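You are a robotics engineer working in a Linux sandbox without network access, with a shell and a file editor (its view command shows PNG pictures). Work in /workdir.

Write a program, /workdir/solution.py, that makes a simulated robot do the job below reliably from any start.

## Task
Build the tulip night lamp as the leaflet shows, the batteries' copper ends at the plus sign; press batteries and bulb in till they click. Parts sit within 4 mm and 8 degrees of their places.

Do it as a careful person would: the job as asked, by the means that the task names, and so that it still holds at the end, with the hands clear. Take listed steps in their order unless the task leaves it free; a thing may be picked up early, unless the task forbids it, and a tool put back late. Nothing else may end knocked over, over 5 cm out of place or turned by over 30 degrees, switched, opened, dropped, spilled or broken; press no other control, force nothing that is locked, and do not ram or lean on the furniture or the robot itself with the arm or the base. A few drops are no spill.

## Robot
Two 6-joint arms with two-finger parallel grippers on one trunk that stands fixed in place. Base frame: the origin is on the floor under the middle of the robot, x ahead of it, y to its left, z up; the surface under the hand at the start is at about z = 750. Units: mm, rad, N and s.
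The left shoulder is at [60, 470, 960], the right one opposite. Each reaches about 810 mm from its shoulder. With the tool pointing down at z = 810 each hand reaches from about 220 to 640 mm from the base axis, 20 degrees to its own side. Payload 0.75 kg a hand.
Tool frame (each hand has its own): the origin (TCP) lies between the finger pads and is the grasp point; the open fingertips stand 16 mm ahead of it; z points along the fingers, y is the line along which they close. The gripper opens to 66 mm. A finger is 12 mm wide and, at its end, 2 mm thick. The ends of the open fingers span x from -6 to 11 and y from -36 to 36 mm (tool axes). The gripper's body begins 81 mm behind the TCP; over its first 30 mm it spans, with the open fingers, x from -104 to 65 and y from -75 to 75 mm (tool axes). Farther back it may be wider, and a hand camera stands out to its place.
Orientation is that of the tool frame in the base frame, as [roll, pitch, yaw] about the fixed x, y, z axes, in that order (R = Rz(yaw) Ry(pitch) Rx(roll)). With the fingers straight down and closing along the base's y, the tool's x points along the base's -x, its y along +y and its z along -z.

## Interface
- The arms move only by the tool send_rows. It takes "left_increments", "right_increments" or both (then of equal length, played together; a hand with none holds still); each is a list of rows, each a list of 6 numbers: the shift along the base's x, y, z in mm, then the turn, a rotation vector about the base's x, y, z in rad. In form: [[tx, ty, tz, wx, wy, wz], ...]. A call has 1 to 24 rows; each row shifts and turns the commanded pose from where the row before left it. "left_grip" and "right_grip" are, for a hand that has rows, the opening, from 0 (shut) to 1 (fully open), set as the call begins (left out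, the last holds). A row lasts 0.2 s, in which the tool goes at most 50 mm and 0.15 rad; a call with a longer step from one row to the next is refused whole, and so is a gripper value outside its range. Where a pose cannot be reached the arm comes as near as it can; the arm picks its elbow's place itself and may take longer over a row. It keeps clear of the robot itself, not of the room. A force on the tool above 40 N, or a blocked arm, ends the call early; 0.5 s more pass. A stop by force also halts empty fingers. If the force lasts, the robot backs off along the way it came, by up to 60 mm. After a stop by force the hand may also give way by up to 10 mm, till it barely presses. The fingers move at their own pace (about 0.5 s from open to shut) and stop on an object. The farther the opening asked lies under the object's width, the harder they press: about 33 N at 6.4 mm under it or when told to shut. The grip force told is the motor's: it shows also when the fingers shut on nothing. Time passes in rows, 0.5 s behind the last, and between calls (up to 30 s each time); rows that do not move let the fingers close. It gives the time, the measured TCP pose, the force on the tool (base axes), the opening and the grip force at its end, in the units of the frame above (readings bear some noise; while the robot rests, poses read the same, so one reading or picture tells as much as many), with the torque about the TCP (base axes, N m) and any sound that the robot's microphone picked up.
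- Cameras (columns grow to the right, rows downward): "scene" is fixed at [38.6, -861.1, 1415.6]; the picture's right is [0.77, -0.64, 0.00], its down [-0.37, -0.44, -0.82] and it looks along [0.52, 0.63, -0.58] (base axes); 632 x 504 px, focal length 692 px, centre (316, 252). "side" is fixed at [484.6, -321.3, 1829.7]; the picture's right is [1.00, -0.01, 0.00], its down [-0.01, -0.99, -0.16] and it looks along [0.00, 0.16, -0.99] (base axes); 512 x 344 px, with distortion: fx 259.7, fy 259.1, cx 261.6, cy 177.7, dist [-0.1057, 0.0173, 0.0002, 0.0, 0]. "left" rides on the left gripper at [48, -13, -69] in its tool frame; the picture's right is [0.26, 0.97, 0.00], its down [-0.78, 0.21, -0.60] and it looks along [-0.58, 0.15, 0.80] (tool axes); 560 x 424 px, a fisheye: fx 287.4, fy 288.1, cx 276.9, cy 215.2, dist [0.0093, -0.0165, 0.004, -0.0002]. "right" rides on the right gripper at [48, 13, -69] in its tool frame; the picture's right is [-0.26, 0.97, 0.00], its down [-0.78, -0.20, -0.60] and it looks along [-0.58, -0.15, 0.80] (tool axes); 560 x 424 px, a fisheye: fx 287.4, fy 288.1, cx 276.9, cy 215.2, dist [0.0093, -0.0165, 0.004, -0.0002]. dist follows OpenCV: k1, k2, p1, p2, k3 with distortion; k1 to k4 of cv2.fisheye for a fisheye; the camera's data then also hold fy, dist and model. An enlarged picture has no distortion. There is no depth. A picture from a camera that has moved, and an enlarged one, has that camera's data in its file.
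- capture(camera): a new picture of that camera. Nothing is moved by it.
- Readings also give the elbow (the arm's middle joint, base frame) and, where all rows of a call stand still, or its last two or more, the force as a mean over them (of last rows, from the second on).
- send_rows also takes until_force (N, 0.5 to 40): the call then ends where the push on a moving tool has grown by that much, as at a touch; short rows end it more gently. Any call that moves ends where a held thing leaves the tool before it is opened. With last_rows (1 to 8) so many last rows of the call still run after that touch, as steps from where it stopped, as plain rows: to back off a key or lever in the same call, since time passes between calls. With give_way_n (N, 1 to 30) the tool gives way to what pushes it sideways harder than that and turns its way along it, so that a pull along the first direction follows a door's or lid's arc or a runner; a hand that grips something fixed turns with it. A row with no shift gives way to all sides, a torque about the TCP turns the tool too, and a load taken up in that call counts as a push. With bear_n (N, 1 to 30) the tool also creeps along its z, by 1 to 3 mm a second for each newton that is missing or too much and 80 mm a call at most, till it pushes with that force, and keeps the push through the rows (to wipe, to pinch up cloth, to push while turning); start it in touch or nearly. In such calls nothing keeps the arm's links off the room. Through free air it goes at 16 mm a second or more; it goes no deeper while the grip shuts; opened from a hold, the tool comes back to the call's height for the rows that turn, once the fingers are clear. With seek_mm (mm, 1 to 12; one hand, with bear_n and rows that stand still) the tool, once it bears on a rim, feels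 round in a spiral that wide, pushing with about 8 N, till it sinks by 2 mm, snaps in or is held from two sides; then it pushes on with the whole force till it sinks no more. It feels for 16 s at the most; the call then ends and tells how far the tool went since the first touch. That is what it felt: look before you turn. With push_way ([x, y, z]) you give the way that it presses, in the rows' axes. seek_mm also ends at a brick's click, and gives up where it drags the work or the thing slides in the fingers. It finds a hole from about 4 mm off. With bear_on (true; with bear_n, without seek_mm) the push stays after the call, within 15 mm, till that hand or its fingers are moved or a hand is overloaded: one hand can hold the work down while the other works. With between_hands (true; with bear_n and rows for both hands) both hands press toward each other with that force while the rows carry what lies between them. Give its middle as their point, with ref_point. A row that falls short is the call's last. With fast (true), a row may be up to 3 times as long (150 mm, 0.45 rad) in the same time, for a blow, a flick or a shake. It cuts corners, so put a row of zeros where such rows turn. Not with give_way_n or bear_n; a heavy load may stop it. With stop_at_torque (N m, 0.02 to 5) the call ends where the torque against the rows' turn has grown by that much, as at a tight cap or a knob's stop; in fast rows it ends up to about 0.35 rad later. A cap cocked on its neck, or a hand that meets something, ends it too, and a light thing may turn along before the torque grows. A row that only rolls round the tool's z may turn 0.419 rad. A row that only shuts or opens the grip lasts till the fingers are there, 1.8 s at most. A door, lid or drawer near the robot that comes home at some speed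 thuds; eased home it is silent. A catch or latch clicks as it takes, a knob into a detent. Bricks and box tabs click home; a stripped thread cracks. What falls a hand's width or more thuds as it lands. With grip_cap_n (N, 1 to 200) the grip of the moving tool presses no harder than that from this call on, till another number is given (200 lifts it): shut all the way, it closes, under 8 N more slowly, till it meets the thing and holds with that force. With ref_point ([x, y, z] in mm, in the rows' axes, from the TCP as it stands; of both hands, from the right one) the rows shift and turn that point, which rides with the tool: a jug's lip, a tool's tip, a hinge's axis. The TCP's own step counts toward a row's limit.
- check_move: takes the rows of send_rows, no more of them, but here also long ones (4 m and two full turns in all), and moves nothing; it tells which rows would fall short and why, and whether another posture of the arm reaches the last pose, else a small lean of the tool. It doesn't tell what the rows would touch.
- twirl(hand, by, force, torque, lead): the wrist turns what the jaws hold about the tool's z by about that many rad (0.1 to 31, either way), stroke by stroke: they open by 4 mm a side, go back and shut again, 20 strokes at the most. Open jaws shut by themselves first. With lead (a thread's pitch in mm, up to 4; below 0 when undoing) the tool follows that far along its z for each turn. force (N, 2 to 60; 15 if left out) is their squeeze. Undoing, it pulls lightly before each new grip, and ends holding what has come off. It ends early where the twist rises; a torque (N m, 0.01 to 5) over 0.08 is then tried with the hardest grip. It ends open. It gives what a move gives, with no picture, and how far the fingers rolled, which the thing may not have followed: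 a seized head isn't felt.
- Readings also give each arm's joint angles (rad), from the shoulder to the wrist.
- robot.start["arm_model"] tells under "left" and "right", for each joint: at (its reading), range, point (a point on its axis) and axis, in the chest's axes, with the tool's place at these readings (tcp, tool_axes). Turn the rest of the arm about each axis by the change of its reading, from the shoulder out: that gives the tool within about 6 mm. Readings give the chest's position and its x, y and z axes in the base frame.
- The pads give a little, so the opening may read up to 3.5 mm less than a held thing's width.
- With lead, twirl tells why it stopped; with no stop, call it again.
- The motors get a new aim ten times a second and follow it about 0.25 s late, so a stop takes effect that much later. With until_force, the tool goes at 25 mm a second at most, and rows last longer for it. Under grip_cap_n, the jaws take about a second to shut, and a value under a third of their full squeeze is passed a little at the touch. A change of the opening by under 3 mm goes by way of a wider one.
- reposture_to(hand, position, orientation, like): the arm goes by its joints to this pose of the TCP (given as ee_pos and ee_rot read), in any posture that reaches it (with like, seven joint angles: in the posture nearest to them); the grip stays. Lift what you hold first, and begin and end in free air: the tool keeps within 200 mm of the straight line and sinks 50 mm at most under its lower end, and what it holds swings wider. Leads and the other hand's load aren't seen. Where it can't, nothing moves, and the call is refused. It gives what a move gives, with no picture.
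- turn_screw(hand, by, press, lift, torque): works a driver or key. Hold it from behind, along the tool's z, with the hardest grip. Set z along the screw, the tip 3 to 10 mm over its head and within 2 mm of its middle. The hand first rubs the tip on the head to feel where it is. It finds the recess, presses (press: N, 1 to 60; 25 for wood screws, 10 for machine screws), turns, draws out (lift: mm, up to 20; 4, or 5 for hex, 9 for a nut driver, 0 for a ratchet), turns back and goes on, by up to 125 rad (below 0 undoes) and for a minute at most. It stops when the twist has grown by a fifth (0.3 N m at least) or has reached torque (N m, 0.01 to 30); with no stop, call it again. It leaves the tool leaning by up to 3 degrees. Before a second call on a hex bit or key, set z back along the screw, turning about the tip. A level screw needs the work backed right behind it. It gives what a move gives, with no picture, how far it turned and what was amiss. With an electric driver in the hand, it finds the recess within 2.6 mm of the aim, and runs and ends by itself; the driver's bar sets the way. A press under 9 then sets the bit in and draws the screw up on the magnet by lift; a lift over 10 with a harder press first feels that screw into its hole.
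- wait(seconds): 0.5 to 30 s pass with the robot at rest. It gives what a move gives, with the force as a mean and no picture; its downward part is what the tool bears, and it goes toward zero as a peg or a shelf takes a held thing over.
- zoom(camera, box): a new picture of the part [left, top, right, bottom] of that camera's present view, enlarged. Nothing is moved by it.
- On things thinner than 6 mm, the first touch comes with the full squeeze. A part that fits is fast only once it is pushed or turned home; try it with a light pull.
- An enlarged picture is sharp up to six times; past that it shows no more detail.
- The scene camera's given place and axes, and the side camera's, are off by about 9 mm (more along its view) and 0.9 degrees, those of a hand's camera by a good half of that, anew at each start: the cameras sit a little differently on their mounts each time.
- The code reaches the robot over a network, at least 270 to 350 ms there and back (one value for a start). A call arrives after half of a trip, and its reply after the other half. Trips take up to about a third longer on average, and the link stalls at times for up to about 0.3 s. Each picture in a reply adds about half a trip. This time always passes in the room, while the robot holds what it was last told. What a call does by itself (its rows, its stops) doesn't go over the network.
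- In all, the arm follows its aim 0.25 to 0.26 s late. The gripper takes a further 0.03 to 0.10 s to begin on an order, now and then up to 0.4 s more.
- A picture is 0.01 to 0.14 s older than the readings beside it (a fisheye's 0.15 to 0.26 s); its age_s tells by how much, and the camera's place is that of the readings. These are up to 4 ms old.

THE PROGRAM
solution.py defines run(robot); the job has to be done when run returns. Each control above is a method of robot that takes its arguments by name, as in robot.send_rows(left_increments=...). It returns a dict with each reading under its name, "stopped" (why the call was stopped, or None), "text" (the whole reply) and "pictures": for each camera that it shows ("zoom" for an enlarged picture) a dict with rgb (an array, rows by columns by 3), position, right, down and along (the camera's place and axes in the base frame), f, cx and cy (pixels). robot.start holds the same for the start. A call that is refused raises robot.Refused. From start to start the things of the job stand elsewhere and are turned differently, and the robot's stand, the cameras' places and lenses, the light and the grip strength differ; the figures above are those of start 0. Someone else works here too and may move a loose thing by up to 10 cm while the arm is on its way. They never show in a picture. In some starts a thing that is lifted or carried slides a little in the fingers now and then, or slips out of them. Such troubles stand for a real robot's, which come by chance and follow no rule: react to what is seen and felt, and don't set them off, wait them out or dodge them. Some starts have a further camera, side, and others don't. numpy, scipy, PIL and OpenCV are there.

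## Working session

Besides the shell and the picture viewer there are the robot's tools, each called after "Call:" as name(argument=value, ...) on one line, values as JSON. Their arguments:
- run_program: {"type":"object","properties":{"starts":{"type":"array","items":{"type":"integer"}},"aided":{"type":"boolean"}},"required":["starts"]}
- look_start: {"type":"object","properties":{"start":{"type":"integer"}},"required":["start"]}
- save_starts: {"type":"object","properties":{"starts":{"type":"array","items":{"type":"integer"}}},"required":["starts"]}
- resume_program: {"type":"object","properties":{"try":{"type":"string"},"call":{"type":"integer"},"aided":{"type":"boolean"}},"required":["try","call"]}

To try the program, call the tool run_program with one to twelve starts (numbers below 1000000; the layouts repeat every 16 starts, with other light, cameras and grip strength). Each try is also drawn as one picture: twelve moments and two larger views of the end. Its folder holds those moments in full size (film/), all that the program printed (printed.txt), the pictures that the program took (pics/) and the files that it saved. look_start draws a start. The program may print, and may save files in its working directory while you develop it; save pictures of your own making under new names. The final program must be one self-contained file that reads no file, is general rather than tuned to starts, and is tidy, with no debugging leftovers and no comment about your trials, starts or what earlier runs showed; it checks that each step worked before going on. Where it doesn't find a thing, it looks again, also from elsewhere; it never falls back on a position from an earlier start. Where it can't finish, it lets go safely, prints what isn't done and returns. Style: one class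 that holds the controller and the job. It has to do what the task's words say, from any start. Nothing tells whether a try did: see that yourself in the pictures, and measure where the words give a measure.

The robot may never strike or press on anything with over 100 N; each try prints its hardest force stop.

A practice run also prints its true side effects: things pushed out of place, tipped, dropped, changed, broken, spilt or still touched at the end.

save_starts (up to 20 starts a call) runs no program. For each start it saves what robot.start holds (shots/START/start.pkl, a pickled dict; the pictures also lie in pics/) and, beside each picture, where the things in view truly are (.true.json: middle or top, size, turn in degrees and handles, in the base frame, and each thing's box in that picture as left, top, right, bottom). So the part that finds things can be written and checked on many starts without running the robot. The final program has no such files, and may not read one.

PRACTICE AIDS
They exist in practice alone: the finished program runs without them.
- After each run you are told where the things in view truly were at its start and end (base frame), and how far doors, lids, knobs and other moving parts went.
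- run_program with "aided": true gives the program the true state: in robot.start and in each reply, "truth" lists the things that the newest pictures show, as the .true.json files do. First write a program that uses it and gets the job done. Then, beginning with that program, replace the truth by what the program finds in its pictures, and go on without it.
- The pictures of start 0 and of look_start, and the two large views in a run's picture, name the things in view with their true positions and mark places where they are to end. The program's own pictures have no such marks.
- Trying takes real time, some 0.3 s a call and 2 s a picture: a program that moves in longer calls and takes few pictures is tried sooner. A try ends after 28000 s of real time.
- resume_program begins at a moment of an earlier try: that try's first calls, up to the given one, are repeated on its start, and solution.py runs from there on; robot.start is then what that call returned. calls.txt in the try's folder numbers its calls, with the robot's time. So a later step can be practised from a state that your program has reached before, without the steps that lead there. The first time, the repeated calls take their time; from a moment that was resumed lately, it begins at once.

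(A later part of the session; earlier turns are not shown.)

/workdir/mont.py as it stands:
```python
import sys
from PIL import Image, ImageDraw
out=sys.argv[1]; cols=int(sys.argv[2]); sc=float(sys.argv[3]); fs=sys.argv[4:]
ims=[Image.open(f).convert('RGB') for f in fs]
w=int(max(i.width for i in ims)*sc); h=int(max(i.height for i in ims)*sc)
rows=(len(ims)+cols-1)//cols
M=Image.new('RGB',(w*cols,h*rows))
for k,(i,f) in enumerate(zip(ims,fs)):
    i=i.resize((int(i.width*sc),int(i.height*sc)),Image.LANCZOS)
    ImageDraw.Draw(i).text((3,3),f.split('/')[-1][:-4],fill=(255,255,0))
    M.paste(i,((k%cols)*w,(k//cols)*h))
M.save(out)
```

```bash
cd /workdir && grep -v ' mv ' runs/014_start12/log.txt | grep -v 'sighting\|fit cal' | cut -c1-150 | head -120
```

```text
[4 7s] fit detect foot 0.07 moved [ 14.2 -10.4   6.1  -0.7  -6.9  -1.8] vs [-108.9 -232.9    6.4]
[5 7s] fit detect foot 0.17 moved [-2.8 -0.7  5.5  1.6 -6.6  5.1] vs [-155.7  150.7    5.8]
[6 7s] fit detect foot 0.10 moved [ 34.6 -22.4   3.8  -4.3  -0.3  88.9] vs [ -19.5 -401.8    4.2]
[9 15s] fit detect foot 0.96 moved [ -5.1  -1.1  -0.5  -2.6  -4.9 -40.9] vs [ 23.1 -13.5  -0.1]
[26 72s] fit detect board 0.63 moved [  6.1  50.   13.5   3.9   1.1 -77.5] vs [ -0.8 -29.9  13.5]
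[37 112s] fit detect board 0.90 moved [  1.1 -16.8 -11.8  -0.9   1.5 -79.1] vs [ -5.1 -10.5 -11.8]
[44 143s] fit detect deck 0.04 moved [ -2.5 -13.3 -28.2  -0.1   4.5 111. ] vs [ 60.2 713.4 -32.3]
[45 143s] fit detect dome 0.31 moved [ 7.5 -1.8 -0.5  2.1 -1.5  0. ] vs [ 84.3 332.9  -4.5]
[46 143s] fit detect dome 0.30 moved [5.5 0.  6.9 3.3 0.3 0.1] vs [ 57.4 340.4   2.7]
[47 143s] fit detect battery 0.88 moved [ -20.     1.7    9.    -3.5   -1.2 -164.9] vs [-5.9 -3.4  4. ]
[48 143s] fit detect bulb 0.86 moved [ -0.2  15.4   0.5   1.4  -3.6 -20.2] vs [-7.1 -8.2  4.8]
[49 143s] fit detect ring 0.89 moved [ -4.5 -13.7   6.5   1.2   1.9 161.8] vs [-7.7 -3.5 11.6]
[52 160s] fit detect deck 0.02 moved [-0.8 30.3  0.2  2.6 -1.8 45.4] vs [255.1 708.5  -3.8]
[53 160s] fit detect dome 0.08 moved [ 0.7 -4.  -2.1  0.9  0.6 -0. ] vs [200.7 514.   -6.1]
[54 160s] fit detect dome 0.29 moved [ 2.8  1.5 10.2  0.4 -0.6  0. ] vs [ 73.5 365.2   6.2]
[55 160s] fit detect dome 0.12 moved [-12.5  -7.9  -2.   -0.5   0.    0. ] vs [116.5 762.1  -6. ]
[58 168s] fit detect dome 0.12 moved [-7.2 -1.2  7.2  2.1  1.1  0. ] vs [216.  550.7   3.1]
[61 173s] fit detect dome 0.09 moved [  8.2 -13.3  -0.7  -1.2  -1.9   0.1] vs [212.  568.5  -4.8]
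[62 173s] fit detect dome 0.14 moved [-10.7  -1.1   5.3  -0.5  -2.4  -0. ] vs [117.3 842.1   1.3]
[66 181s] fit detect deck 0.81 moved [12.2  6.   6.2  0.  -0.   0.3] vs [-6.8 14.1  2.2]
[67 181s] fit detect dome 0.96 moved [-1.6 -4.3  4.7 -0.2  0.   0.9] vs [-5.   9.6  0.7]
[68 181s] fit detect battery 0.88 moved [ -14.2   -7.7   -3.7   -0.2   -2.4 -132. ] vs [-11.7  10.4  -0.8]
[70 193s] fit find foot 0.77 moved [-15.6   0.3  -0.5   2.2   1.4   2.4] vs [-10.9  14.7  -0.1]
[70 193s] right [-0.  -0.2  0.1  5.3  1.4  0.6 -1.6  0.6 -6.2 -0.5 -0.1 -0.   0.   0.   1.6]
[70 193s] left [-0.   1.4 -0.3  2.7  0.7  0.7  8.2  2.8 -7.7  0.9 -0.5 -0.5  0.   0.   0. ]
[70 193s] things stand[0. 0. 0.] foot[ 467. -227.  749.] board[314. -10. 750.] leaflet[ 600. -120.  750.] tulip[341.  71. 758.] tulip[355.  -3. 758.] 
[70 193s] cpu 82.024517462
[70 193s] === install battery
[72 202s] fit find battery 0.84 moved [-12.5  15.2  -1.9  -1.9  -1.6   2.2] vs [-18.4  11.8   2.1]
[72 202s] plan battery [287.9 -49.4 767.1] right cost 0.9 final lean -90 gap 26
[74 208s] fit track battery 0.84 moved [ 1.1  1.1 -1.6 -4.4 -3.2 -0.1] vs [-17.3  12.9   0.5]
[82 223s] picked True
[85 233s] fit track foot 0.89 moved [-0.4  0.4  0.9 -1.9 -1.3 -1. ] vs [-11.8  15.8   0.9]
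[85 233s] fit held battery 0.81 moved [ 0.5 -0.2  0.5 -1.5 -1.8  0.2] vs [-12.5  16.2   0.8]
[89 242s] fit track foot 0.91 moved [ 0.3 -0.2  0.2 -0.  -0.1 -0. ] vs [-11.5  15.6   1.1]
[89 242s] fit held battery 0.78 moved [ 0.4 -0.3  1.3  0.8  0.9  0.3] vs [-11.6  15.4   1.9]
[96 254s] sunk 5.0
[97 255s] ['stopped', 'text', 'clock', 'chest position', 'chest axes', 'heard', 'truth', 'pictures']
[97 255s]   ! right None ['heard: snap'] F [ 2.8  3.  12.5]
[100 260s] placed True
[101 260s] fit track foot 0.91 moved [-0.9  0.1 -0.1 -0.1 -0.  -0.3] vs [-11.5  15.7   1. ]
[101 260s] fit track battery 0.77 moved [-0.1  1.1  0.6  2.5 -3.8 -0.4] vs [-11.7  15.5   1.5]
[101 260s] checked True 1.03 1.53
[101 260s] === install battery
[103 267s] fit find battery 0.84 moved [ 2.2  0.9  1.6 -1.5 -1.4  0.6] vs [-9.5 11.3  0.8]
[103 267s] plan battery [ 281.  -332.2  757.8] right cost 0.4 final lean -90 gap 26
[105 271s] fit track battery 0.78 moved [ 2.2  2.3 -5.7  2.1 -7.2 -0.5] vs [-7.3 13.6 -4.8]
[111 284s]   ! right stopped in row 3 (right hand): the force on the tool passed its limit at 42 N (the readings are from after the stop); the command
[112 287s] picked False
[114 290s] fit find battery 0.70 moved [ 0.3 -1.3  0.5 -0.7  0.9  0.9] vs [-7.  12.3 -4.3]
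[114 290s] plan battery [ 283.6 -331.2  752.7] right cost 12.8 final lean -105 gap 26
[116 295s] fit track battery 0.91 moved [-2.7 -0.6  5.6 -4.   2.5 -1. ] vs [-9.7 11.7  1.3]
[123 308s] picked True
[126 316s] fit track foot 0.89 moved [ 0.7  0.5  0.3 -0.1 -0.   0.1] vs [-10.8  16.2   1.3]
[126 316s] fit held battery 0.81 moved [ 0.3 -0.8  1.  -0.4 -0.4 -0.1] vs [-11.9  16.7   2.6]
[129 323s] fit track foot 0.87 moved [ 0.  -0.2 -0.4 -0.1  0.1  0. ] vs [-10.7  16.1   0.9]
[129 323s] fit held battery 0.86 moved [-0.2 -0.3 -0.7 -0.8 -0.9  1.3] vs [-12.5  16.4   1.5]
[135 333s] sunk 5.89
[137 336s] ['stopped', 'text', 'clock', 'chest position', 'chest axes', 'heard', 'stops so far', 'truth', 'pictures']
[137 336s]   ! right None ['heard: snap'] F [ 6.9  2.9 10.6]
[140 341s] placed True
[141 341s] fit track foot 0.90 moved [-0.9 -0.2  0.3  0.3  0.4  0. ] vs [-11.5  15.8   1.2]
[141 341s] fit track battery 0.85 moved [-0.8 -1.4  1.1 -0.8  1.2 -0.8] vs [-12.2  16.4   1.8]
[141 341s] checked True 1.93 0.87
[141 341s] === install deck
[143 349s] fit find deck 0.86 moved [ 1.9 -0.6  0.5 -0.4 -0.1 -0.4] vs [-5.  13.6  2.7]
[143 349s] plan deck [ 434.1 -477.5  760.7] right cost 0.1 final lean 12 gap 66
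[145 355s] fit track deck 0.85 moved [-0.1  1.  -0.1 -0.1  0.1  0.7] vs [-5.  14.6  2.6]
[153 369s] picked True
[156 377s] fit track foot 0.76 moved [-1.   0.6 -0.7 -0.2 -0.2 -3.3] vs [-12.5  16.4   0.5]
[156 377s] fit held deck 0.78 moved [-0.3 -0.   0.1 -0.3  0.2 -0.2] vs [-12.2  16.6   1.8]
[159 382s] fit track foot 0.84 moved [ 0.1 -0.1  0.1 -0.1 -0.3 -0. ] vs [-12.5  16.4   0.7]
[159 382s] fit held deck 0.79 moved [-0.  -0.   0.   0.  -0.  -0.5] vs [-12.2  16.6   1.7]
[170 401s] fit track foot 0.79 moved [-0.2  0.1  0.1  0.  -0.   1. ] vs [-12.7  16.5   0.7]
[170 401s] fit held deck 0.80 moved [ 0.  0. -0. -0.  0. -0.] vs [-12.5  16.    1.8]
[175 409s] fit track foot 0.83 moved [ 0.2 -0.1 -0.1 -0.  -0.   0. ] vs [-12.6  16.4   0.6]
[175 409s] fit held deck 0.80 moved [-0.  -0.  -0.  -0.  -0.1  0.2] vs [-12.6  16.    1.3]
[180 417s] sunk 1.84
[181 417s] fit track foot 0.92 moved [ 0.   0.2 -0.1  0.   0.  -0. ] vs [-12.5  16.5   0.5]
[181 417s] fit held deck 0.73 moved [-0.2 -0.1 -0.1 -0.6  1.   0.4] vs [-12.4  16.2   0.9]
[181 417s] seated 2.3 0.33 0.0
[183 422s] placed True
[184 422s] fit track foot 0.93 moved [-0.1 -0.   0.3 -0.1  0.1  0. ] vs [-12.6  16.5   0.8]
[184 422s] fit track deck 0.81 moved [-0.8 -0.1  3.4  0.3  0.  -0.5] vs [-12.   16.5   1.8]
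[184 422s] checked True 1.55 0.22
[184 422s] === install bulb
[186 429s] fit find bulb 0.32 moved [-6.9 15.4 -4.8  2.8 -2.4  7.9] vs [-13.2  10.    0.7]
[188 429s] fit detect bulb 0.81 moved [  2.3  14.8  -2.    0.7  -0.8 -21.7] vs [-12.2  13.    1.3]
[190 437s] fit find bulb 0.82 moved [-0.7 -0.3 -0.3 -1.9  1.1 -0.1] vs [-12.8  12.7   0.9]
[190 437s] plan bulb [ 299.3 -222.   755.7] right cost 1.0 final lean 65 gap 28
[192 442s] fit track bulb 0.80 moved [ 0.1  0.6  0.2 -1.9  0.5  0. ] vs [-12.7  13.3   1.1]
[199 455s] picked True
[202 465s] fit track deck 0.73 moved [ 0.4  0.9 -0.9 -0.3 -0.2 -0. ] vs [-11.7  17.4   0.9]
[202 465s] fit held bulb 0.74 moved [-0.4 -0.4 -0.6 -0.7  0.8  0.1] vs [-11.9  17.5  -0.3]
[205 470s] fit track deck 0.80 moved [-0.1 -0.9  0.4  0.   0.1  0.6] vs [-11.8  16.5   1.3]
[205 470s] fit held bulb 0.78 moved [-0.1 -0.3  0.  -0.3  0.4  0. ] vs [-11.8  17.2  -0.6]
[216 489s] fit track deck 0.81 moved [ 0.2  0.  -0.1 -0.1 -0.   3.4] vs [-11.5  16.6   1.2]
[216 489s] fit held bulb 0.80 moved [ 0.1  0.2 -0.   0.1 -0.4 -0. ] vs [-11.6  16.8  -0.8]
[219 494s] fit track deck 0.81 moved [ 0.  -0.2  0.1  0.  -0.  -0.4] vs [-11.5  16.4   1.3]
[219 494s] fit held bulb 0.78 moved [ 0.1 -0.1  0.   0.1 -0.4  0. ] vs [-11.9  17.2  -0.3]
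[225 503s] sunk 4.49
[226 504s] ['stopped', 'text', 'clock', 'chest position', 'chest axes', 'heard', 'stops so far', 'truth', 'pictures']
[226 504s]   ! right None ['heard: snap'] F [ 2.2  0.5 12.4]
[229 509s] placed True
[230 509s] fit track deck 0.83 moved [ 1.8  0.6  0.1  0.2 -0.   1.7] vs [-11.7  15.9   1.4]
[230 509s] fit track bulb 0.45 moved [-0.2 -1.1  1.9 -3.3  0.3 -0. ] vs [-11.9  16.   -6.1]
[230 509s] checked False 7.93 0.81
[230 509s] === install tulip
[233 522s] fit find tulip 0.12 moved [11.4 13.3  1.  -0.2  0.   0. ] vs [4.5 0.6 1.5]
[235 522s] fit detect tulip 0.77 moved [-5.5  0.2  4.6 -1.9  0.5  0. ] vs [7.  8.5 4.1]
[237 529s] fit find tulip 0.67 moved [-3.5  2.   2.4  0.1  2.7 -0.1] vs [ 6.  10.4  6.4]
[237 529s] plan tulip [351.   92.8 764. ] right cost 0.4 final lean 35 gap 38
[241 542s] fit track tulip 0.00 moved [0. 0. 0. 0. 0. 0.] vs [ 6.  10.4  6.4]
[241 542s] picked False
[243 548s] fit find tulip 0.00 moved [-11.5  -0.4  -5.4   0.   -0.    0. ] vs [0.5 6.  1. ]
[245 548s] fit detect tulip 0.60 moved [ 4.9 -5.1  3.9 -0.8 -2.6 -0. ] vs [-21.9  13.2   3.3]
[246 548s] fit detect tulip 0.34 moved [-0.6 -0.4 -1.6 -0.  -0.3  0. ] vs [-16.8  11.7  -2.1]
[247 548s] fit detect tulip 0.52 moved [114.5 -89.9  -8.6   0.8  -0.7 105.4] vs [-21.7  20.3 -58. ]
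[249 560s] fit find tulip 0.00 moved [-8.5 -2.6 -4.5  0.  -0.   0. ] vs [3.4 3.8 1.9]
[251 560s] fit detect tulip 0.75 moved [0.9 0.2 3.3 2.8 0.5 0. ] vs [-23.1  16.3   2.8]
```

```bash
cd /workdir && grep 'sighting\|fit cal\|detect foot\|detect board' runs/014_start12/log.txt | cut -c1-130 | sed -n 4,40p; grep -v ' mv ' runs/014_start2/log.txt | sed -n '/=== install tulip/,$p' | cut -c1-130 | head -20;  python3 mont.py pics/m.png 5 1 runs/014_start12/f2{30,33,35,37,41,43,45,46,47,49,51}_*.jpg  runs/014_start12/f{111,105,116}_*.jpg 2>&1 | tail -1
```

```text
[9 15s] fit detect foot 0.96 moved [ -5.1  -1.1  -0.5  -2.6  -4.9 -40.9] vs [ 23.1 -13.5  -0.1]
[9 15s] sighting 4.41
[12 25s] fit cal foot 0.62 moved [ -7.6  -4.7  -5.1  -0.5   2.7 162.3] vs [-13.8  12.8  -4.6]
[12 25s] sighting 15269.66
[15 37s] fit cal foot 0.95 moved [  -1.4    4.3   -5.5   -0.6    0.8 -162. ] vs [-13.9  21.7  -5. ]
[15 37s] sighting 15984.29
[18 48s] fit cal foot 0.96 moved [-0.6  1.6 -0.4 -0.3  0.6  0.2] vs [-14.1  17.6   0.1]
[18 48s] sighting 3.16
[20 54s] fit cal foot 0.97 moved [-0.4 -0.4 -0.2 -0.1  0.3 -0.1] vs [-13.7  16.2   0.3]
[20 54s] sighting 0.92
[22 63s] fit cal foot 0.96 moved [ 0.3 -0.9 -0.4  0.2  0.2 -0.3] vs [-13.1  15.6   0.1]
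[22 63s] sighting 3.51
[26 72s] fit detect board 0.63 moved [  6.1  50.   13.5   3.9   1.1 -77.5] vs [ -0.8 -29.9  13.5]
[26 72s] sighting 14.08
[28 84s] fit cal board 0.79 moved [-34.9  15.  -28.7  -2.8   4.1  -4.5] vs [-40.2 -36.5 -28.7]
[28 84s] sighting 40.22
[30 92s] fit cal board 0.74 moved [ 19.9 -11.7  15.9  -4.5  -2.4   1.8] vs [ 13.2 -34.1  15.8]
[30 92s] sighting 69.88
[32 101s] fit cal board 0.72 moved [ 7.3 17.2  2.6 -1.2  2.   1.1] vs [17.9  1.3  2.6]
[32 101s] sighting 135.69
[35 112s] fit cal board 0.41 moved [ -2.8 -11.7 -17.2  -1.9   1.8  -0.8] vs [ 17.7  -5.2 -17.2]
[37 112s] fit detect board 0.90 moved [  1.1 -16.8 -11.8  -0.9   1.5 -79.1] vs [ -5.1 -10.5 -11.8]
[37 112s] sighting 98.1
[39 126s] fit cal foot 0.97 moved [17.3 -9.4  3.5 -1.2  2.2 -0. ] vs [5.3 7.3 4. ]
[39 126s] sighting 69.07
[41 133s] fit cal foot 0.95 moved [-4.4  4.9 -0.4 -0.9  1.3 -0.1] vs [ 3.3 14.7  0.1]
[41 133s] sighting 69.06
[295 638s] === install tulip
[299 652s] fit find tulip 0.69 moved [-1.2  0.5 -0.8  0.1  1.9 -0. ] vs [-5.7  0.2 -0.3]
[299 652s] plan tulip [454.6 117.2 757.2] right cost 3.0 final lean 45 gap 38
[303 665s] fit track tulip 0.43 moved [-1.1  1.4 -3.9 -2.2  0.2  0.1] vs [-4.6  1.6 -0.2]
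[303 665s] picked False
[306 677s] fit find tulip 0.64 moved [-1.6  0.3 -1.7 -0.9  0.6 -0. ] vs [-6.7  0.3 -2. ]
[306 677s] plan tulip [453.  117.5 755.5] right cost 3.6 final lean 45 gap 38
[310 690s] fit track tulip 0.68 moved [ 1.9  1.9 -6.  -1.  -2.   0. ] vs [-4.7  2.1 -3. ]
[315 700s] picked False
[319 711s] fit find tulip 0.59 moved [-2.6 -1.2  4.9 -1.4  2.5 -0.1] vs [-7.   0.1 -3.2]
[321 711s] fit detect tulip 0.59 moved [-5.8 -3.1 -2.9 -2.6  3.   0.1] vs [-7.6  0.8 -3.5]
[322 711s] fit detect tulip 0.32 moved [  1.8   0.4 -10.5  -0.2   0.1  -0. ] vs [180.4 -56.4 -11. ]
[323 711s] fit detect tulip 0.11 moved [15.   6.7  0.6  0.9  1.4  0.1] vs [251.7  57.4   0.1]
[325 721s] fit find tulip 0.69 moved [-0.5 -3.4  6.8 -3.   1.1 -0. ] vs [-6.2 -0.6 -1.4]
[325 721s] plan tulip [454.4 115.9 756.3] right cost 3.9 final lean 55 gap 38
[329 733s] fit track tulip 0.72 moved [-3.1  2.5 -2.  -1.6  0.5  0.7] vs [-6.   4.3 -1.5]
[340 753s] picked False
[344 765s] fit find tulip 0.38 moved [ -4.9 -10.2   5.2   0.5  -3.    0.3] vs [-9.6 -3.3  1.7]
[346 765s] fit detect tulip 0.67 moved [ 9.2  0.1 -0.7 -0.7 -6.1  0. ] vs [-6.4 -0.3 -1.5]
[348 773s] fit find tulip 0.69 moved [ 2.1  0.2  1.   0.1 -1.1  0. ] vs [-5.3 -0.2 -0.6]
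FileNotFoundError: [Errno 2] No such file or directory: 'runs/014_start12/f111_*.jpg'
```

```bash
cd /workdir && python3 mont.py pics/m.png 5 1 runs/014_start12/f{012,026,028,030,032,105,233,237,241,243}_*.jpg runs/014_start2/f{299,303,310,329,344}_*.jpg; sed -n '/^\[310 /,/^\[315 /p;/^\[329 /,/^\[340 /p' runs/014_start2/log.txt | cut -c1-140
```

```text
[310 690s] fit track tulip 0.68 moved [ 1.9  1.9 -6.  -1.  -2.   0. ] vs [-4.7  2.1 -3. ]
[311 693s]     mv r [-10.4  12.8   8.3  -1.6  -2.6   0.1] -> [458.3 118.1 876.1] F [1.3 2.  2.7] gap 37.5
[312 695s]     mv r [-3.8  3.  -4.4  0.   0.   0. ] -> [454.3 120.8 870.9] F [-0.8 -3.2  2.1] gap 37.5
[313 696s]     mv r [ 0.3  0.4 -8.3  0.   0.   0. ] -> [454.1 120.4 858.8] F [-4.4 -6.8  1.3] gap 37.5
[314 698s]     mv r [ 0.5  0.8 -6.5  0.   0.   0. ] -> [454.9 122.1 857.4] F [1.  1.9 2.3] gap 37.5
[315 700s]     mv r [ 1.6  4.1 69.9  2.1 -1.1  0.1] -> [454.9 124.1 885.7] F [ 0.1 -0.4 -2.4] gap 37.5
[329 733s] fit track tulip 0.72 moved [-3.1  2.5 -2.  -1.6  0.5  0.7] vs [-6.   4.3 -1.5]
[330 737s]     mv r [-9.4  9.   6.9 -3.7 -1.1 -0.4] -> [455.6 121.7 876.3] F [0.6 1.9 2.5] gap 37.5
[331 739s]     mv r [ 0.4  3.7  8.9  1.4 -0.2  0.3] -> [455.8 124.6 880.1] F [3.8 3.  1.9] gap 37.5
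[332 740s]     mv r [-2.2  2.1 -4.3  0.   0.   0. ] -> [454.1 126.4 878.9] F [-1.  -0.3  1.6] gap 37.5
[333 742s]     mv r [-0.5  0.3 -3.   0.   0.   0. ] -> [454.3 126.7 876.1] F [-1.7 -0.9  1.8] gap 37.5
[334 743s]     mv r [-0.7  0.  -8.7  0.   0.   0. ] -> [453.1 127.5 867.5] F [-1.5 -1.7  2. ] gap 37.5
[335 745s]     mv r [ 0.6 -0.8 -8.8  0.   0.   0. ] -> [452.4 127.6 860.8] F [0.9 2.2 3. ] gap 37.5
[336 746s]     mv r [ 1.1 -1.  -5.5  0.   0.   0. ] -> [451.4 127.7 855.3] F [1.2 2.1 2.2] gap 37.5
[337 747s]     mv r [ 1.1 -1.  -5.4  0.   0.   0. ] -> [451.9 127.5 849.4] F [1.  1.6 2.2] gap 37.5
[338 749s]     mv r [0. 0. 0. 0. 0. 0.] -> [453.1 126.1 848.8] F [-4.2 -4.8  2.8] gap 9.7
[339 751s]     mv r [0. 0. 0. 0. 0. 0.] -> [452.5 125.3 845.7] F [-4.7 -5.5  0.7] gap 37.5
[340 753s]     mv r [ 3.   3.9 69.7  1.8 -1.5  0.1] -> [453.4 125.7 877. ] F [-0.2 -0.8 -3.9] gap 37.5
```

View /workdir/pics/m.png

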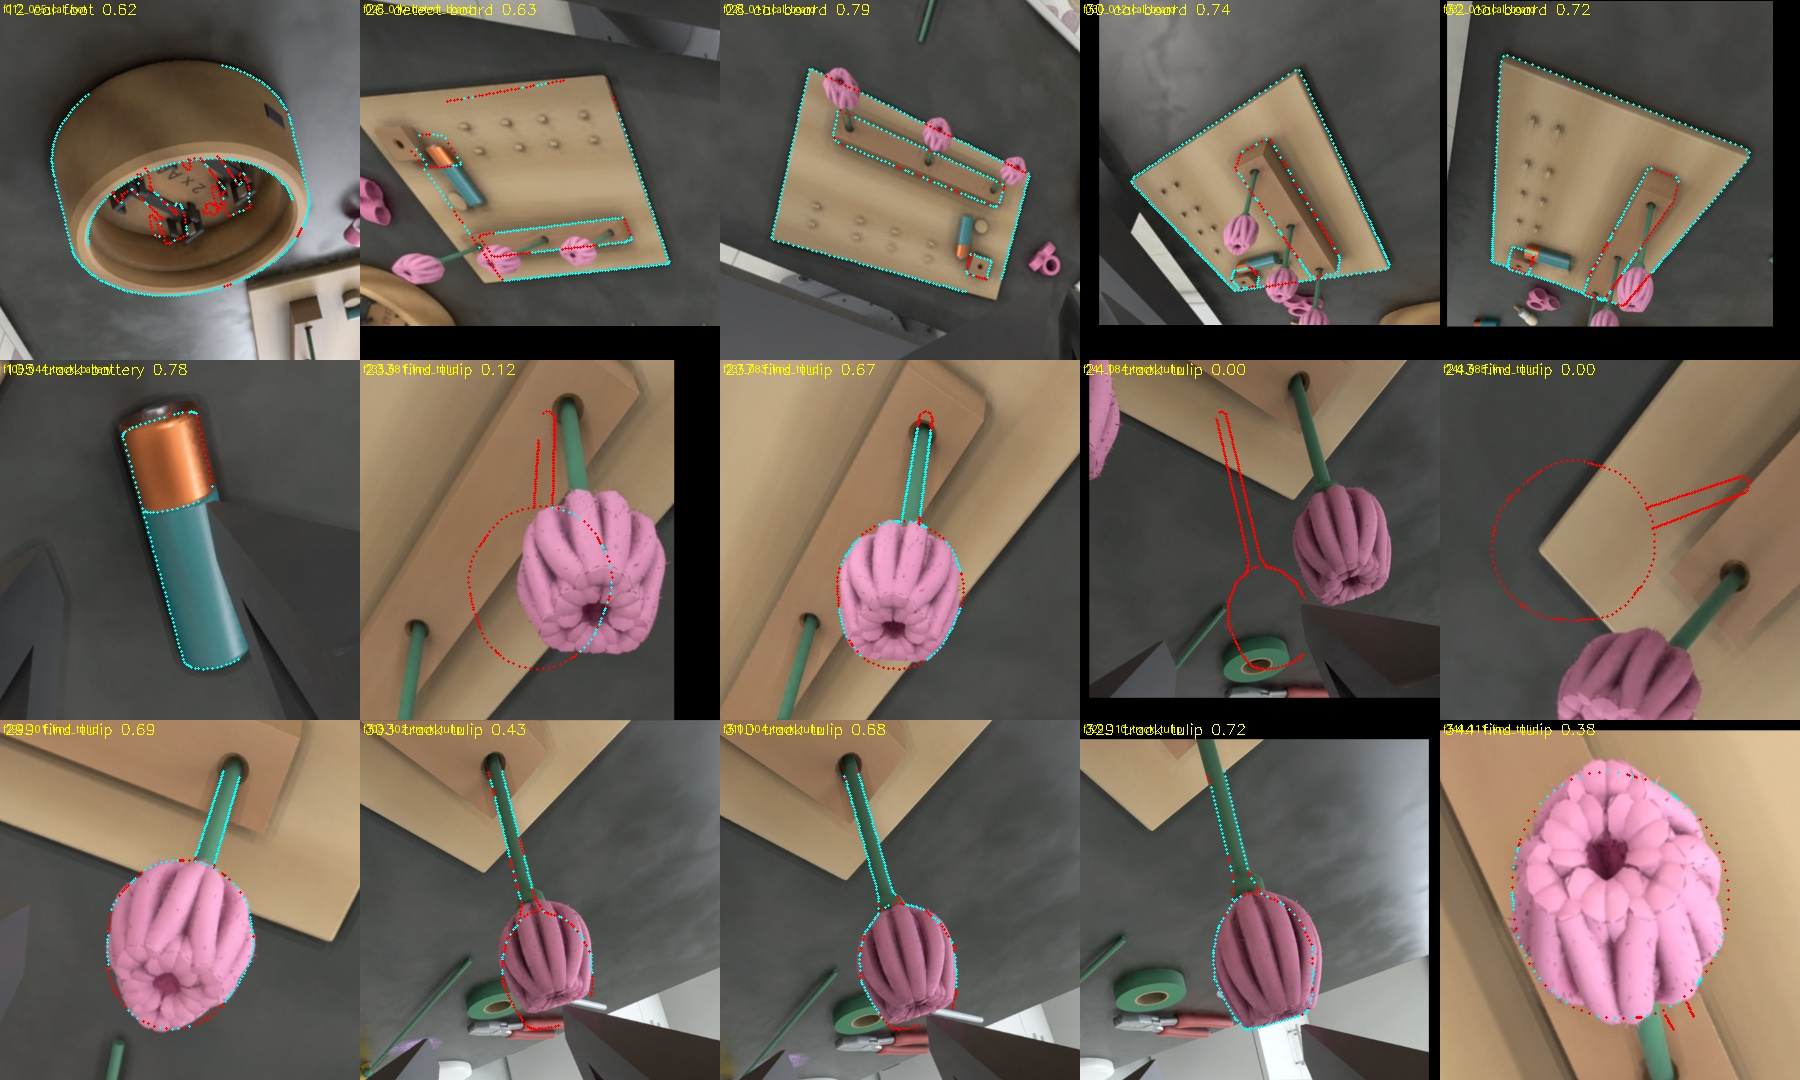

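```bash
cd /workdir && sed -n '/^\[159 /,/^\[184 /p;/^\[205 /,/^\[229 /p' runs/014_start12/log.txt | grep -v 'fit \|stopped' | cut -c1-130 | sed 's/    mv//'; grep -v ' mv \|stopped' runs/014_start2/log.txt | sed -n '/=== install/,/=== install tulip/p' | cut -c1-130 | grep -v 'fit track foot\|fit held'
```

```text
[160 385s]  r [ 1.3 -1.3  4.3  0.7 -1.   0.4] -> [ 467.  -228.2  833.1] F [2.7 1.8 3.4] gap 55.0
[161 387s]  r [-1.4  2.8 -8.3  0.   0.   0. ] -> [ 464.9 -225.8  825.6] F [3.1 0.6 1.5] gap 55.0
[162 388s]  r [ 0.3  0.7 -2.7  0.   0.   0. ] -> [ 464.3 -226.3  821.7] F [-1.4 -1.   1.9] gap 55.0
[163 390s]  r [ 3.1 -0.6 10.9  0.4 -0.  -0.1] -> [ 467.1 -224.6  833.3] F [1.7 0.4 1.9] gap 55.0
[164 392s]  r [ -1.8  -0.8 -10.    0.    0.    0. ] -> [ 465.5 -225.7  824.3] F [0.9 0.  1.2] gap 55.0
[165 393s]  r [-0.2  0.4 -1.4  0.   0.   0. ] -> [ 464.9 -225.9  822.2] F [ 1.  -0.5  1.3] gap 55.0
[166 395s]  r [ 2.5 -1.1 10.5 -0.1 -0.1  0.2] -> [ 469.8 -225.4  833.7] F [2.4 0.5 2.5] gap 55.0
[167 397s]  r [-4.4 -0.3 -9.   0.   0.   0. ] -> [ 464.8 -226.4  824. ] F [1.9 0.7 2.5] gap 55.0
[168 399s]  r [ 2.6 -0.6  8.7 -0.3  0.5  0.2] -> [ 466.9 -226.6  833.2] F [1.3 0.6 2.3] gap 55.0
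[169 401s]  r [ 1.3 -1.3  3.9 -0.  -0.4 -0.5] -> [ 465.3 -229.6  837.5] F [2.6 1.2 1.6] gap 55.0
[171 404s]  r [ -0.5   4.7 -10.5   0.    0.    0. ] -> [ 463.6 -226.5  825.1] F [-0.8 -1.4  1.6] gap 55.0
[172 407s]  r [ 3.6 -0.5 12.5  0.2 -0.1  1.4] -> [ 469.5 -224.4  838.7] F [2.7 1.4 1. ] gap 55.0
[173 408s]  r [-4.1 -1.1 -9.1  0.   0.   0. ] -> [ 466.9 -224.8  831.5] F [2.5 0.8 3.2] gap 55.0
[174 409s]  r [-2.1 -0.4 -3.5  0.   0.   0. ] -> [ 465.1 -225.5  826. ] F [2.5 1.  3.1] gap 55.0
[176 412s]  r [-0.1  0.3 -3.2  0.   0.   0. ] -> [ 464.7 -225.   823.2] F [1.1 0.6 2.2] gap 55.0
[177 413s]  r [ 0.3 -0.2 -4.6  0.   0.   0. ] -> [ 465.2 -224.8  818.2] F [1.7 1.2 1.8] gap 55.0
[178 415s]  r [-0.2 -0.4 -4.4  0.   0.   0. ] -> [ 465.2 -224.9  813.3] F [1.9 0.4 2.8] gap 55.0
[179 416s]  r [-0.2 -0.2 -4.2  0.   0.   0. ] -> [ 465.3 -225.1  809.2] F [0.4 0.1 3.9] gap 55.0
[180 417s]  r [-0.3  0.  -4.4  0.   0.   0. ] -> [ 466.2 -224.4  808.7] F [-0.7 -0.6 10. ] gap 55.0
[180 417s] sunk 1.84
[181 417s] seated 2.3 0.33 0.0
[182 420s]  r [0. 0. 0. 0. 0. 0.] -> [ 465.5 -224.9  805.2] F [-1.  -1.1  4.8] gap 65.9
[183 422s]  r [ 5.6  4.3 59.9  1.2 -1.5 -0. ] -> [ 463.2 -223.8  842.3] F [ 0.3 -1.2 -4.6] gap 65.9
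[183 422s] placed True
[206 474s]  r [-1.1 -4.5  4.2  0.5 -1.1  0.3] -> [ 467.6 -239.1  858.4] F [-4.3 -1.   2.2] gap 14.8
[207 475s]  r [-0.9  4.5 -8.2  0.   0.   0. ] -> [ 467.3 -234.2  850.8] F [-4.  -0.5  2.6] gap 14.8
[208 477s]  r [-0.9 -3.1  7.   0.   0.9  0.3] -> [ 463.9 -238.3  856.9] F [-7.4 -1.9  1.3] gap 14.8
[209 478s]  r [ 3.2  2.6 -4.3  0.   0.   0. ] -> [ 467.5 -234.5  851.5] F [-7.7 -1.8  2.2] gap 14.8
[210 480s]  r [-0.2 -0.2 -1.5  0.   0.   0. ] -> [ 468.1 -234.1  850.7] F [-5.7 -1.2  2.1] gap 14.8
[211 482s]  r [-1.8 -3.2  7.  -0.3 -0.2 -0.3] -> [ 466.5 -238.6  856.5] F [-6.4 -1.2  2.3] gap 14.8
[212 483s]  r [ 0.6  3.5 -4.5  0.   0.   0. ] -> [ 466.4 -235.   851.9] F [-7.7 -1.4  2.9] gap 14.8
[213 484s]  r [ 1.   0.6 -1.8  0.   0.   0. ] -> [ 467.3 -233.2  850.5] F [-7.  -1.7  2.2] gap 14.8
[214 486s]  r [-1.  -4.1  7.2  0.1 -0.2 -0.1] -> [ 465.6 -237.3  858.8] F [-5.3 -0.9  3.2] gap 14.8
[215 489s]  r [ 0.3 -1.3  2.2  0.4 -0.1  0.1] -> [ 466.3 -238.7  860.3] F [-5.2 -1.2  2. ] gap 14.8
[217 492s]  r [ 0.8  1.6  2.  -0.5  0.5  3.7] -> [ 466.7 -236.5  862.3] F [-6.8 -0.7  2.1] gap 14.7
[218 494s]  r [ 1.3  1.5 -5.7  0.   0.   0. ] -> [ 467.9 -234.8  856.9] F [-7.  -2.   1.9] gap 14.7
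[220 496s]  r [ 0.3  0.2 -6.6  0.   0.   0. ] -> [ 468.  -234.4  850.7] F [-6.8 -2.4  2.8] gap 14.7
[221 498s]  r [ 0.2 -0.  -0.7  0.   0.   0. ] -> [ 468.3 -234.2  849.8] F [-5.5 -0.6  2.7] gap 14.7
[222 499s]  r [-0.2 -0.2 -4.7  0.   0.   0. ] -> [ 467.8 -234.3  844.4] F [-7.1 -1.   2.9] gap 14.7
[223 500s]  r [ 0.4 -0.2 -4.5  0.   0.   0. ] -> [ 469.1 -233.9  842.1] F [-8.2 -2.   5.1] gap 14.7
[224 501s]  r [-1.  -0.8 -5.6  0.   0.   0. ] -> [ 469.7 -234.   838.5] F [-5.9 -1.   6.9] gap 14.7
[225 503s]  r [-0.8 -0.8 -3.8  0.   0.   0. ] -> [ 469.6 -233.8  837.5] F [-2.1 -1.5  7.7] gap 14.7
[225 503s] sunk 4.49
[226 504s]   ! right None ['heard: snap'] F [ 2.2  0.5 12.4]
[226 504s]  r [-3.6 -2.4 -8.2 -1.1  0.5  0.5] -> [ 469.6 -234.1  832.4] F [ 2.2  0.5 12.4] gap 14.7
[227 506s]  r [ 3.5  2.1  3.2  1.1 -0.7 -0.5] -> [ 469.8 -234.   832.5] F [-10.5  -2.7  11.5] gap 14.7
[228 507s]  r [0. 0. 0. 0. 0. 0.] -> [ 469.8 -234.3  825.2] F [-1.3 -0.9  0.9] gap 27.4
[229 509s]  r [-2.  -0.9 49.9 -0.1 -0.5  0.5] -> [ 464.3 -237.5  861. ] F [ 8.2  2.3 -3.7] gap 27.4
[86 222s] === install battery
[89 233s] fit find battery 0.90 moved [ 0.3 -1.2  2.1  0.  -0.4  0.2] vs [-6.1  1.4 -0.1]
[89 233s] plan battery [406.6 243.3 757. ] left cost 4.1 via [285.7 -30.  757. ] lean 90 gap 26
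[91 238s] fit track battery 0.91 moved [-0.6 -0.3  0.1 -4.5  1.7  0. ] vs [-6.6  1.1  0.1]
[98 251s] picked True
[109 270s] sunk -0.69
[110 270s] seated 1.1 1.72 None
[112 275s] placed True
[114 279s] fit find battery 0.89 moved [ 0.9 -1.7  0.2  2.1  0.4  0.3] vs [-7.   1.  -0.6]
[114 279s] plan battery [286.7 -31.  756.5] right cost 0.5 final lean -90 gap 26
[118 294s] fit track battery 0.71 moved [ 0.  -0.6  3.4  8.5 -0.2 -0.4] vs [-7.   0.4  2.8]
[125 307s] picked True
[141 338s] sunk 4.06
[142 340s]   ! right None ['heard: snap'] F [-0.9 -1.6 11.9]
[145 345s] placed True
[146 345s] fit track battery 0.70 moved [-0.1 -0.8  4.7 -1.   8.1 -1.1] vs [-6.9 -0.1  2. ]
[146 345s] checked True 1.75 1.44
[146 345s] === install battery
[149 358s] fit find battery 0.92 moved [-0.3 -1.2  4.3  0.8  9.  -2.2] vs [-5.1  1.1  0.1]
[149 358s] plan battery [405.8 173.5 762.3] left cost 4.2 via [285.7 -30.  757. ] lean 90 gap 26
[151 362s] fit track battery 0.92 moved [ 0.4 -0.1 -0.1  0.8  1.8 -0.4] vs [-4.6  1.   0.1]
[158 374s] picked True
[174 404s] sunk -0.26
[175 404s] seated 1.01 1.41 None
[177 409s] placed True
[179 412s] fit find battery 0.89 moved [0.1 0.5 1.2 0.8 0.2 0.3] vs [-7.4  1.1 -0.4]
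[179 412s] plan battery [286.3 -28.9 756.6] right cost 0.5 final lean -90 gap 26
[183 427s] fit track battery 0.69 moved [-5.1  0.7 -3.  -0.   5.5  0.3] vs [-12.5   1.7  -3.3]
[188 437s] picked False
[190 441s] fit find battery 0.88 moved [ 4.4 -0.6  3.7 -2.  -3.6 -0.2] vs [-8.1  1.1  0.3]
[190 441s] plan battery [285.6 -28.9 757.3] right cost 0.5 final lean -90 gap 26
[192 444s] fit track battery 0.77 moved [-2.1 -0.2 -2.1 -6.   1.8  0.6] vs [-10.2   0.9  -1.8]
[198 456s] picked False
[200 459s] fit find battery 0.89 moved [ 1.1 -0.6  0.3 -0.   0.1 -1. ] vs [-9.1  0.3 -1.4]
[200 459s] plan battery [284.6 -29.7 755.6] right cost 1.4 final lean -90 gap 26
[202 463s] fit track battery 0.77 moved [ 0.8  0.6  2.1 -7.6 -1.8  0.9] vs [-8.3  0.9  0.6]
[212 481s] picked True
[223 502s] sunk 5.89
[225 505s]   ! right None ['heard: snap'] F [ 5.2  3.4 12.4]
[228 511s] placed True
[229 511s] fit track battery 0.72 moved [-0.9  1.2 -2.   1.4 -0.8  0.2] vs [-6.5  0.7 -1. ]
[229 511s] checked True 1.65 1.73
[229 511s] === install deck
[231 517s] fit find deck 0.87 moved [ 0.4  0.3  0.3  0.1 -0.2 -0.7] vs [-7.2 -1.   1.2]
[231 517s] plan deck [ 453.8 -372.   759.2] right cost 0.1 final lean 12 gap 66
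[233 523s] fit track deck 0.86 moved [ 0.3  0.  -0.5  0.1  0.3 -0.5] vs [-6.8 -1.   0.7]
[240 536s] picked True
[252 557s] sunk 1.35
[253 557s] seated 1.62 0.43 0.0
[255 565s] placed True
[256 565s] fit track deck 0.81 moved [ 0.4 -0.2  3.3 -0.  -0.1  0.7] vs [-6.4 -0.9  1.5]
[256 565s] checked True 1.62 0.61
[256 565s] === install bulb
[258 572s] fit find bulb 0.89 moved [-1.3 -0.5  1.5 -2.5 -1.1 -0.9] vs [-7.2 -1.7 -0.5]
[258 572s] plan bulb [ 565.4 -336.1  754.5] right cost 3.4 final lean 90 gap 28
[260 576s] fit track bulb 0.89 moved [ 0.1  0.2 -0.6 -1.9 -2.9 -0.1] vs [-7.1 -1.5 -0.8]
[268 590s] picked True
[271 600s] fit track deck 0.00 moved [0. 0. 0. 0. 0. 0.] vs [-6.4 -0.9  1.5]
[273 604s] fit track deck 0.79 moved [-0.6  0.5 -0.1  0.1 -0.5 -0. ] vs [-7.2 -0.4  1.4]
[276 608s] fit track deck 0.86 moved [ 0.3  0.2  0.4  0.3  0.  -0. ] vs [-6.8 -0.3  1.8]
[289 630s] sunk 5.13
[291 633s]   ! right None ['heard: snap'] F [ 3.5  1.3 12.2]
[294 638s] placed True
[295 638s] fit track deck 0.81 moved [-0.4  0.4  0.3  0.1 -0.2 -3.9] vs [-7.3  0.1  2.1]
[295 638s] fit track bulb 0.82 moved [1.7 1.  4.5 0.  0.5 4. ] vs [-6.3 -0.4  0.5]
[295 638s] checked True 1.17 0.82
[295 638s] === install tulip
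```

```bash
cd /workdir && python3 mont.py pics/m.png 5 1 runs/014_start2/f{118,183,192,202,271,273,276,295}_*.jpg runs/014_start12/f{156,202}_*.jpg | tail -1
```

```text
(no output)
```

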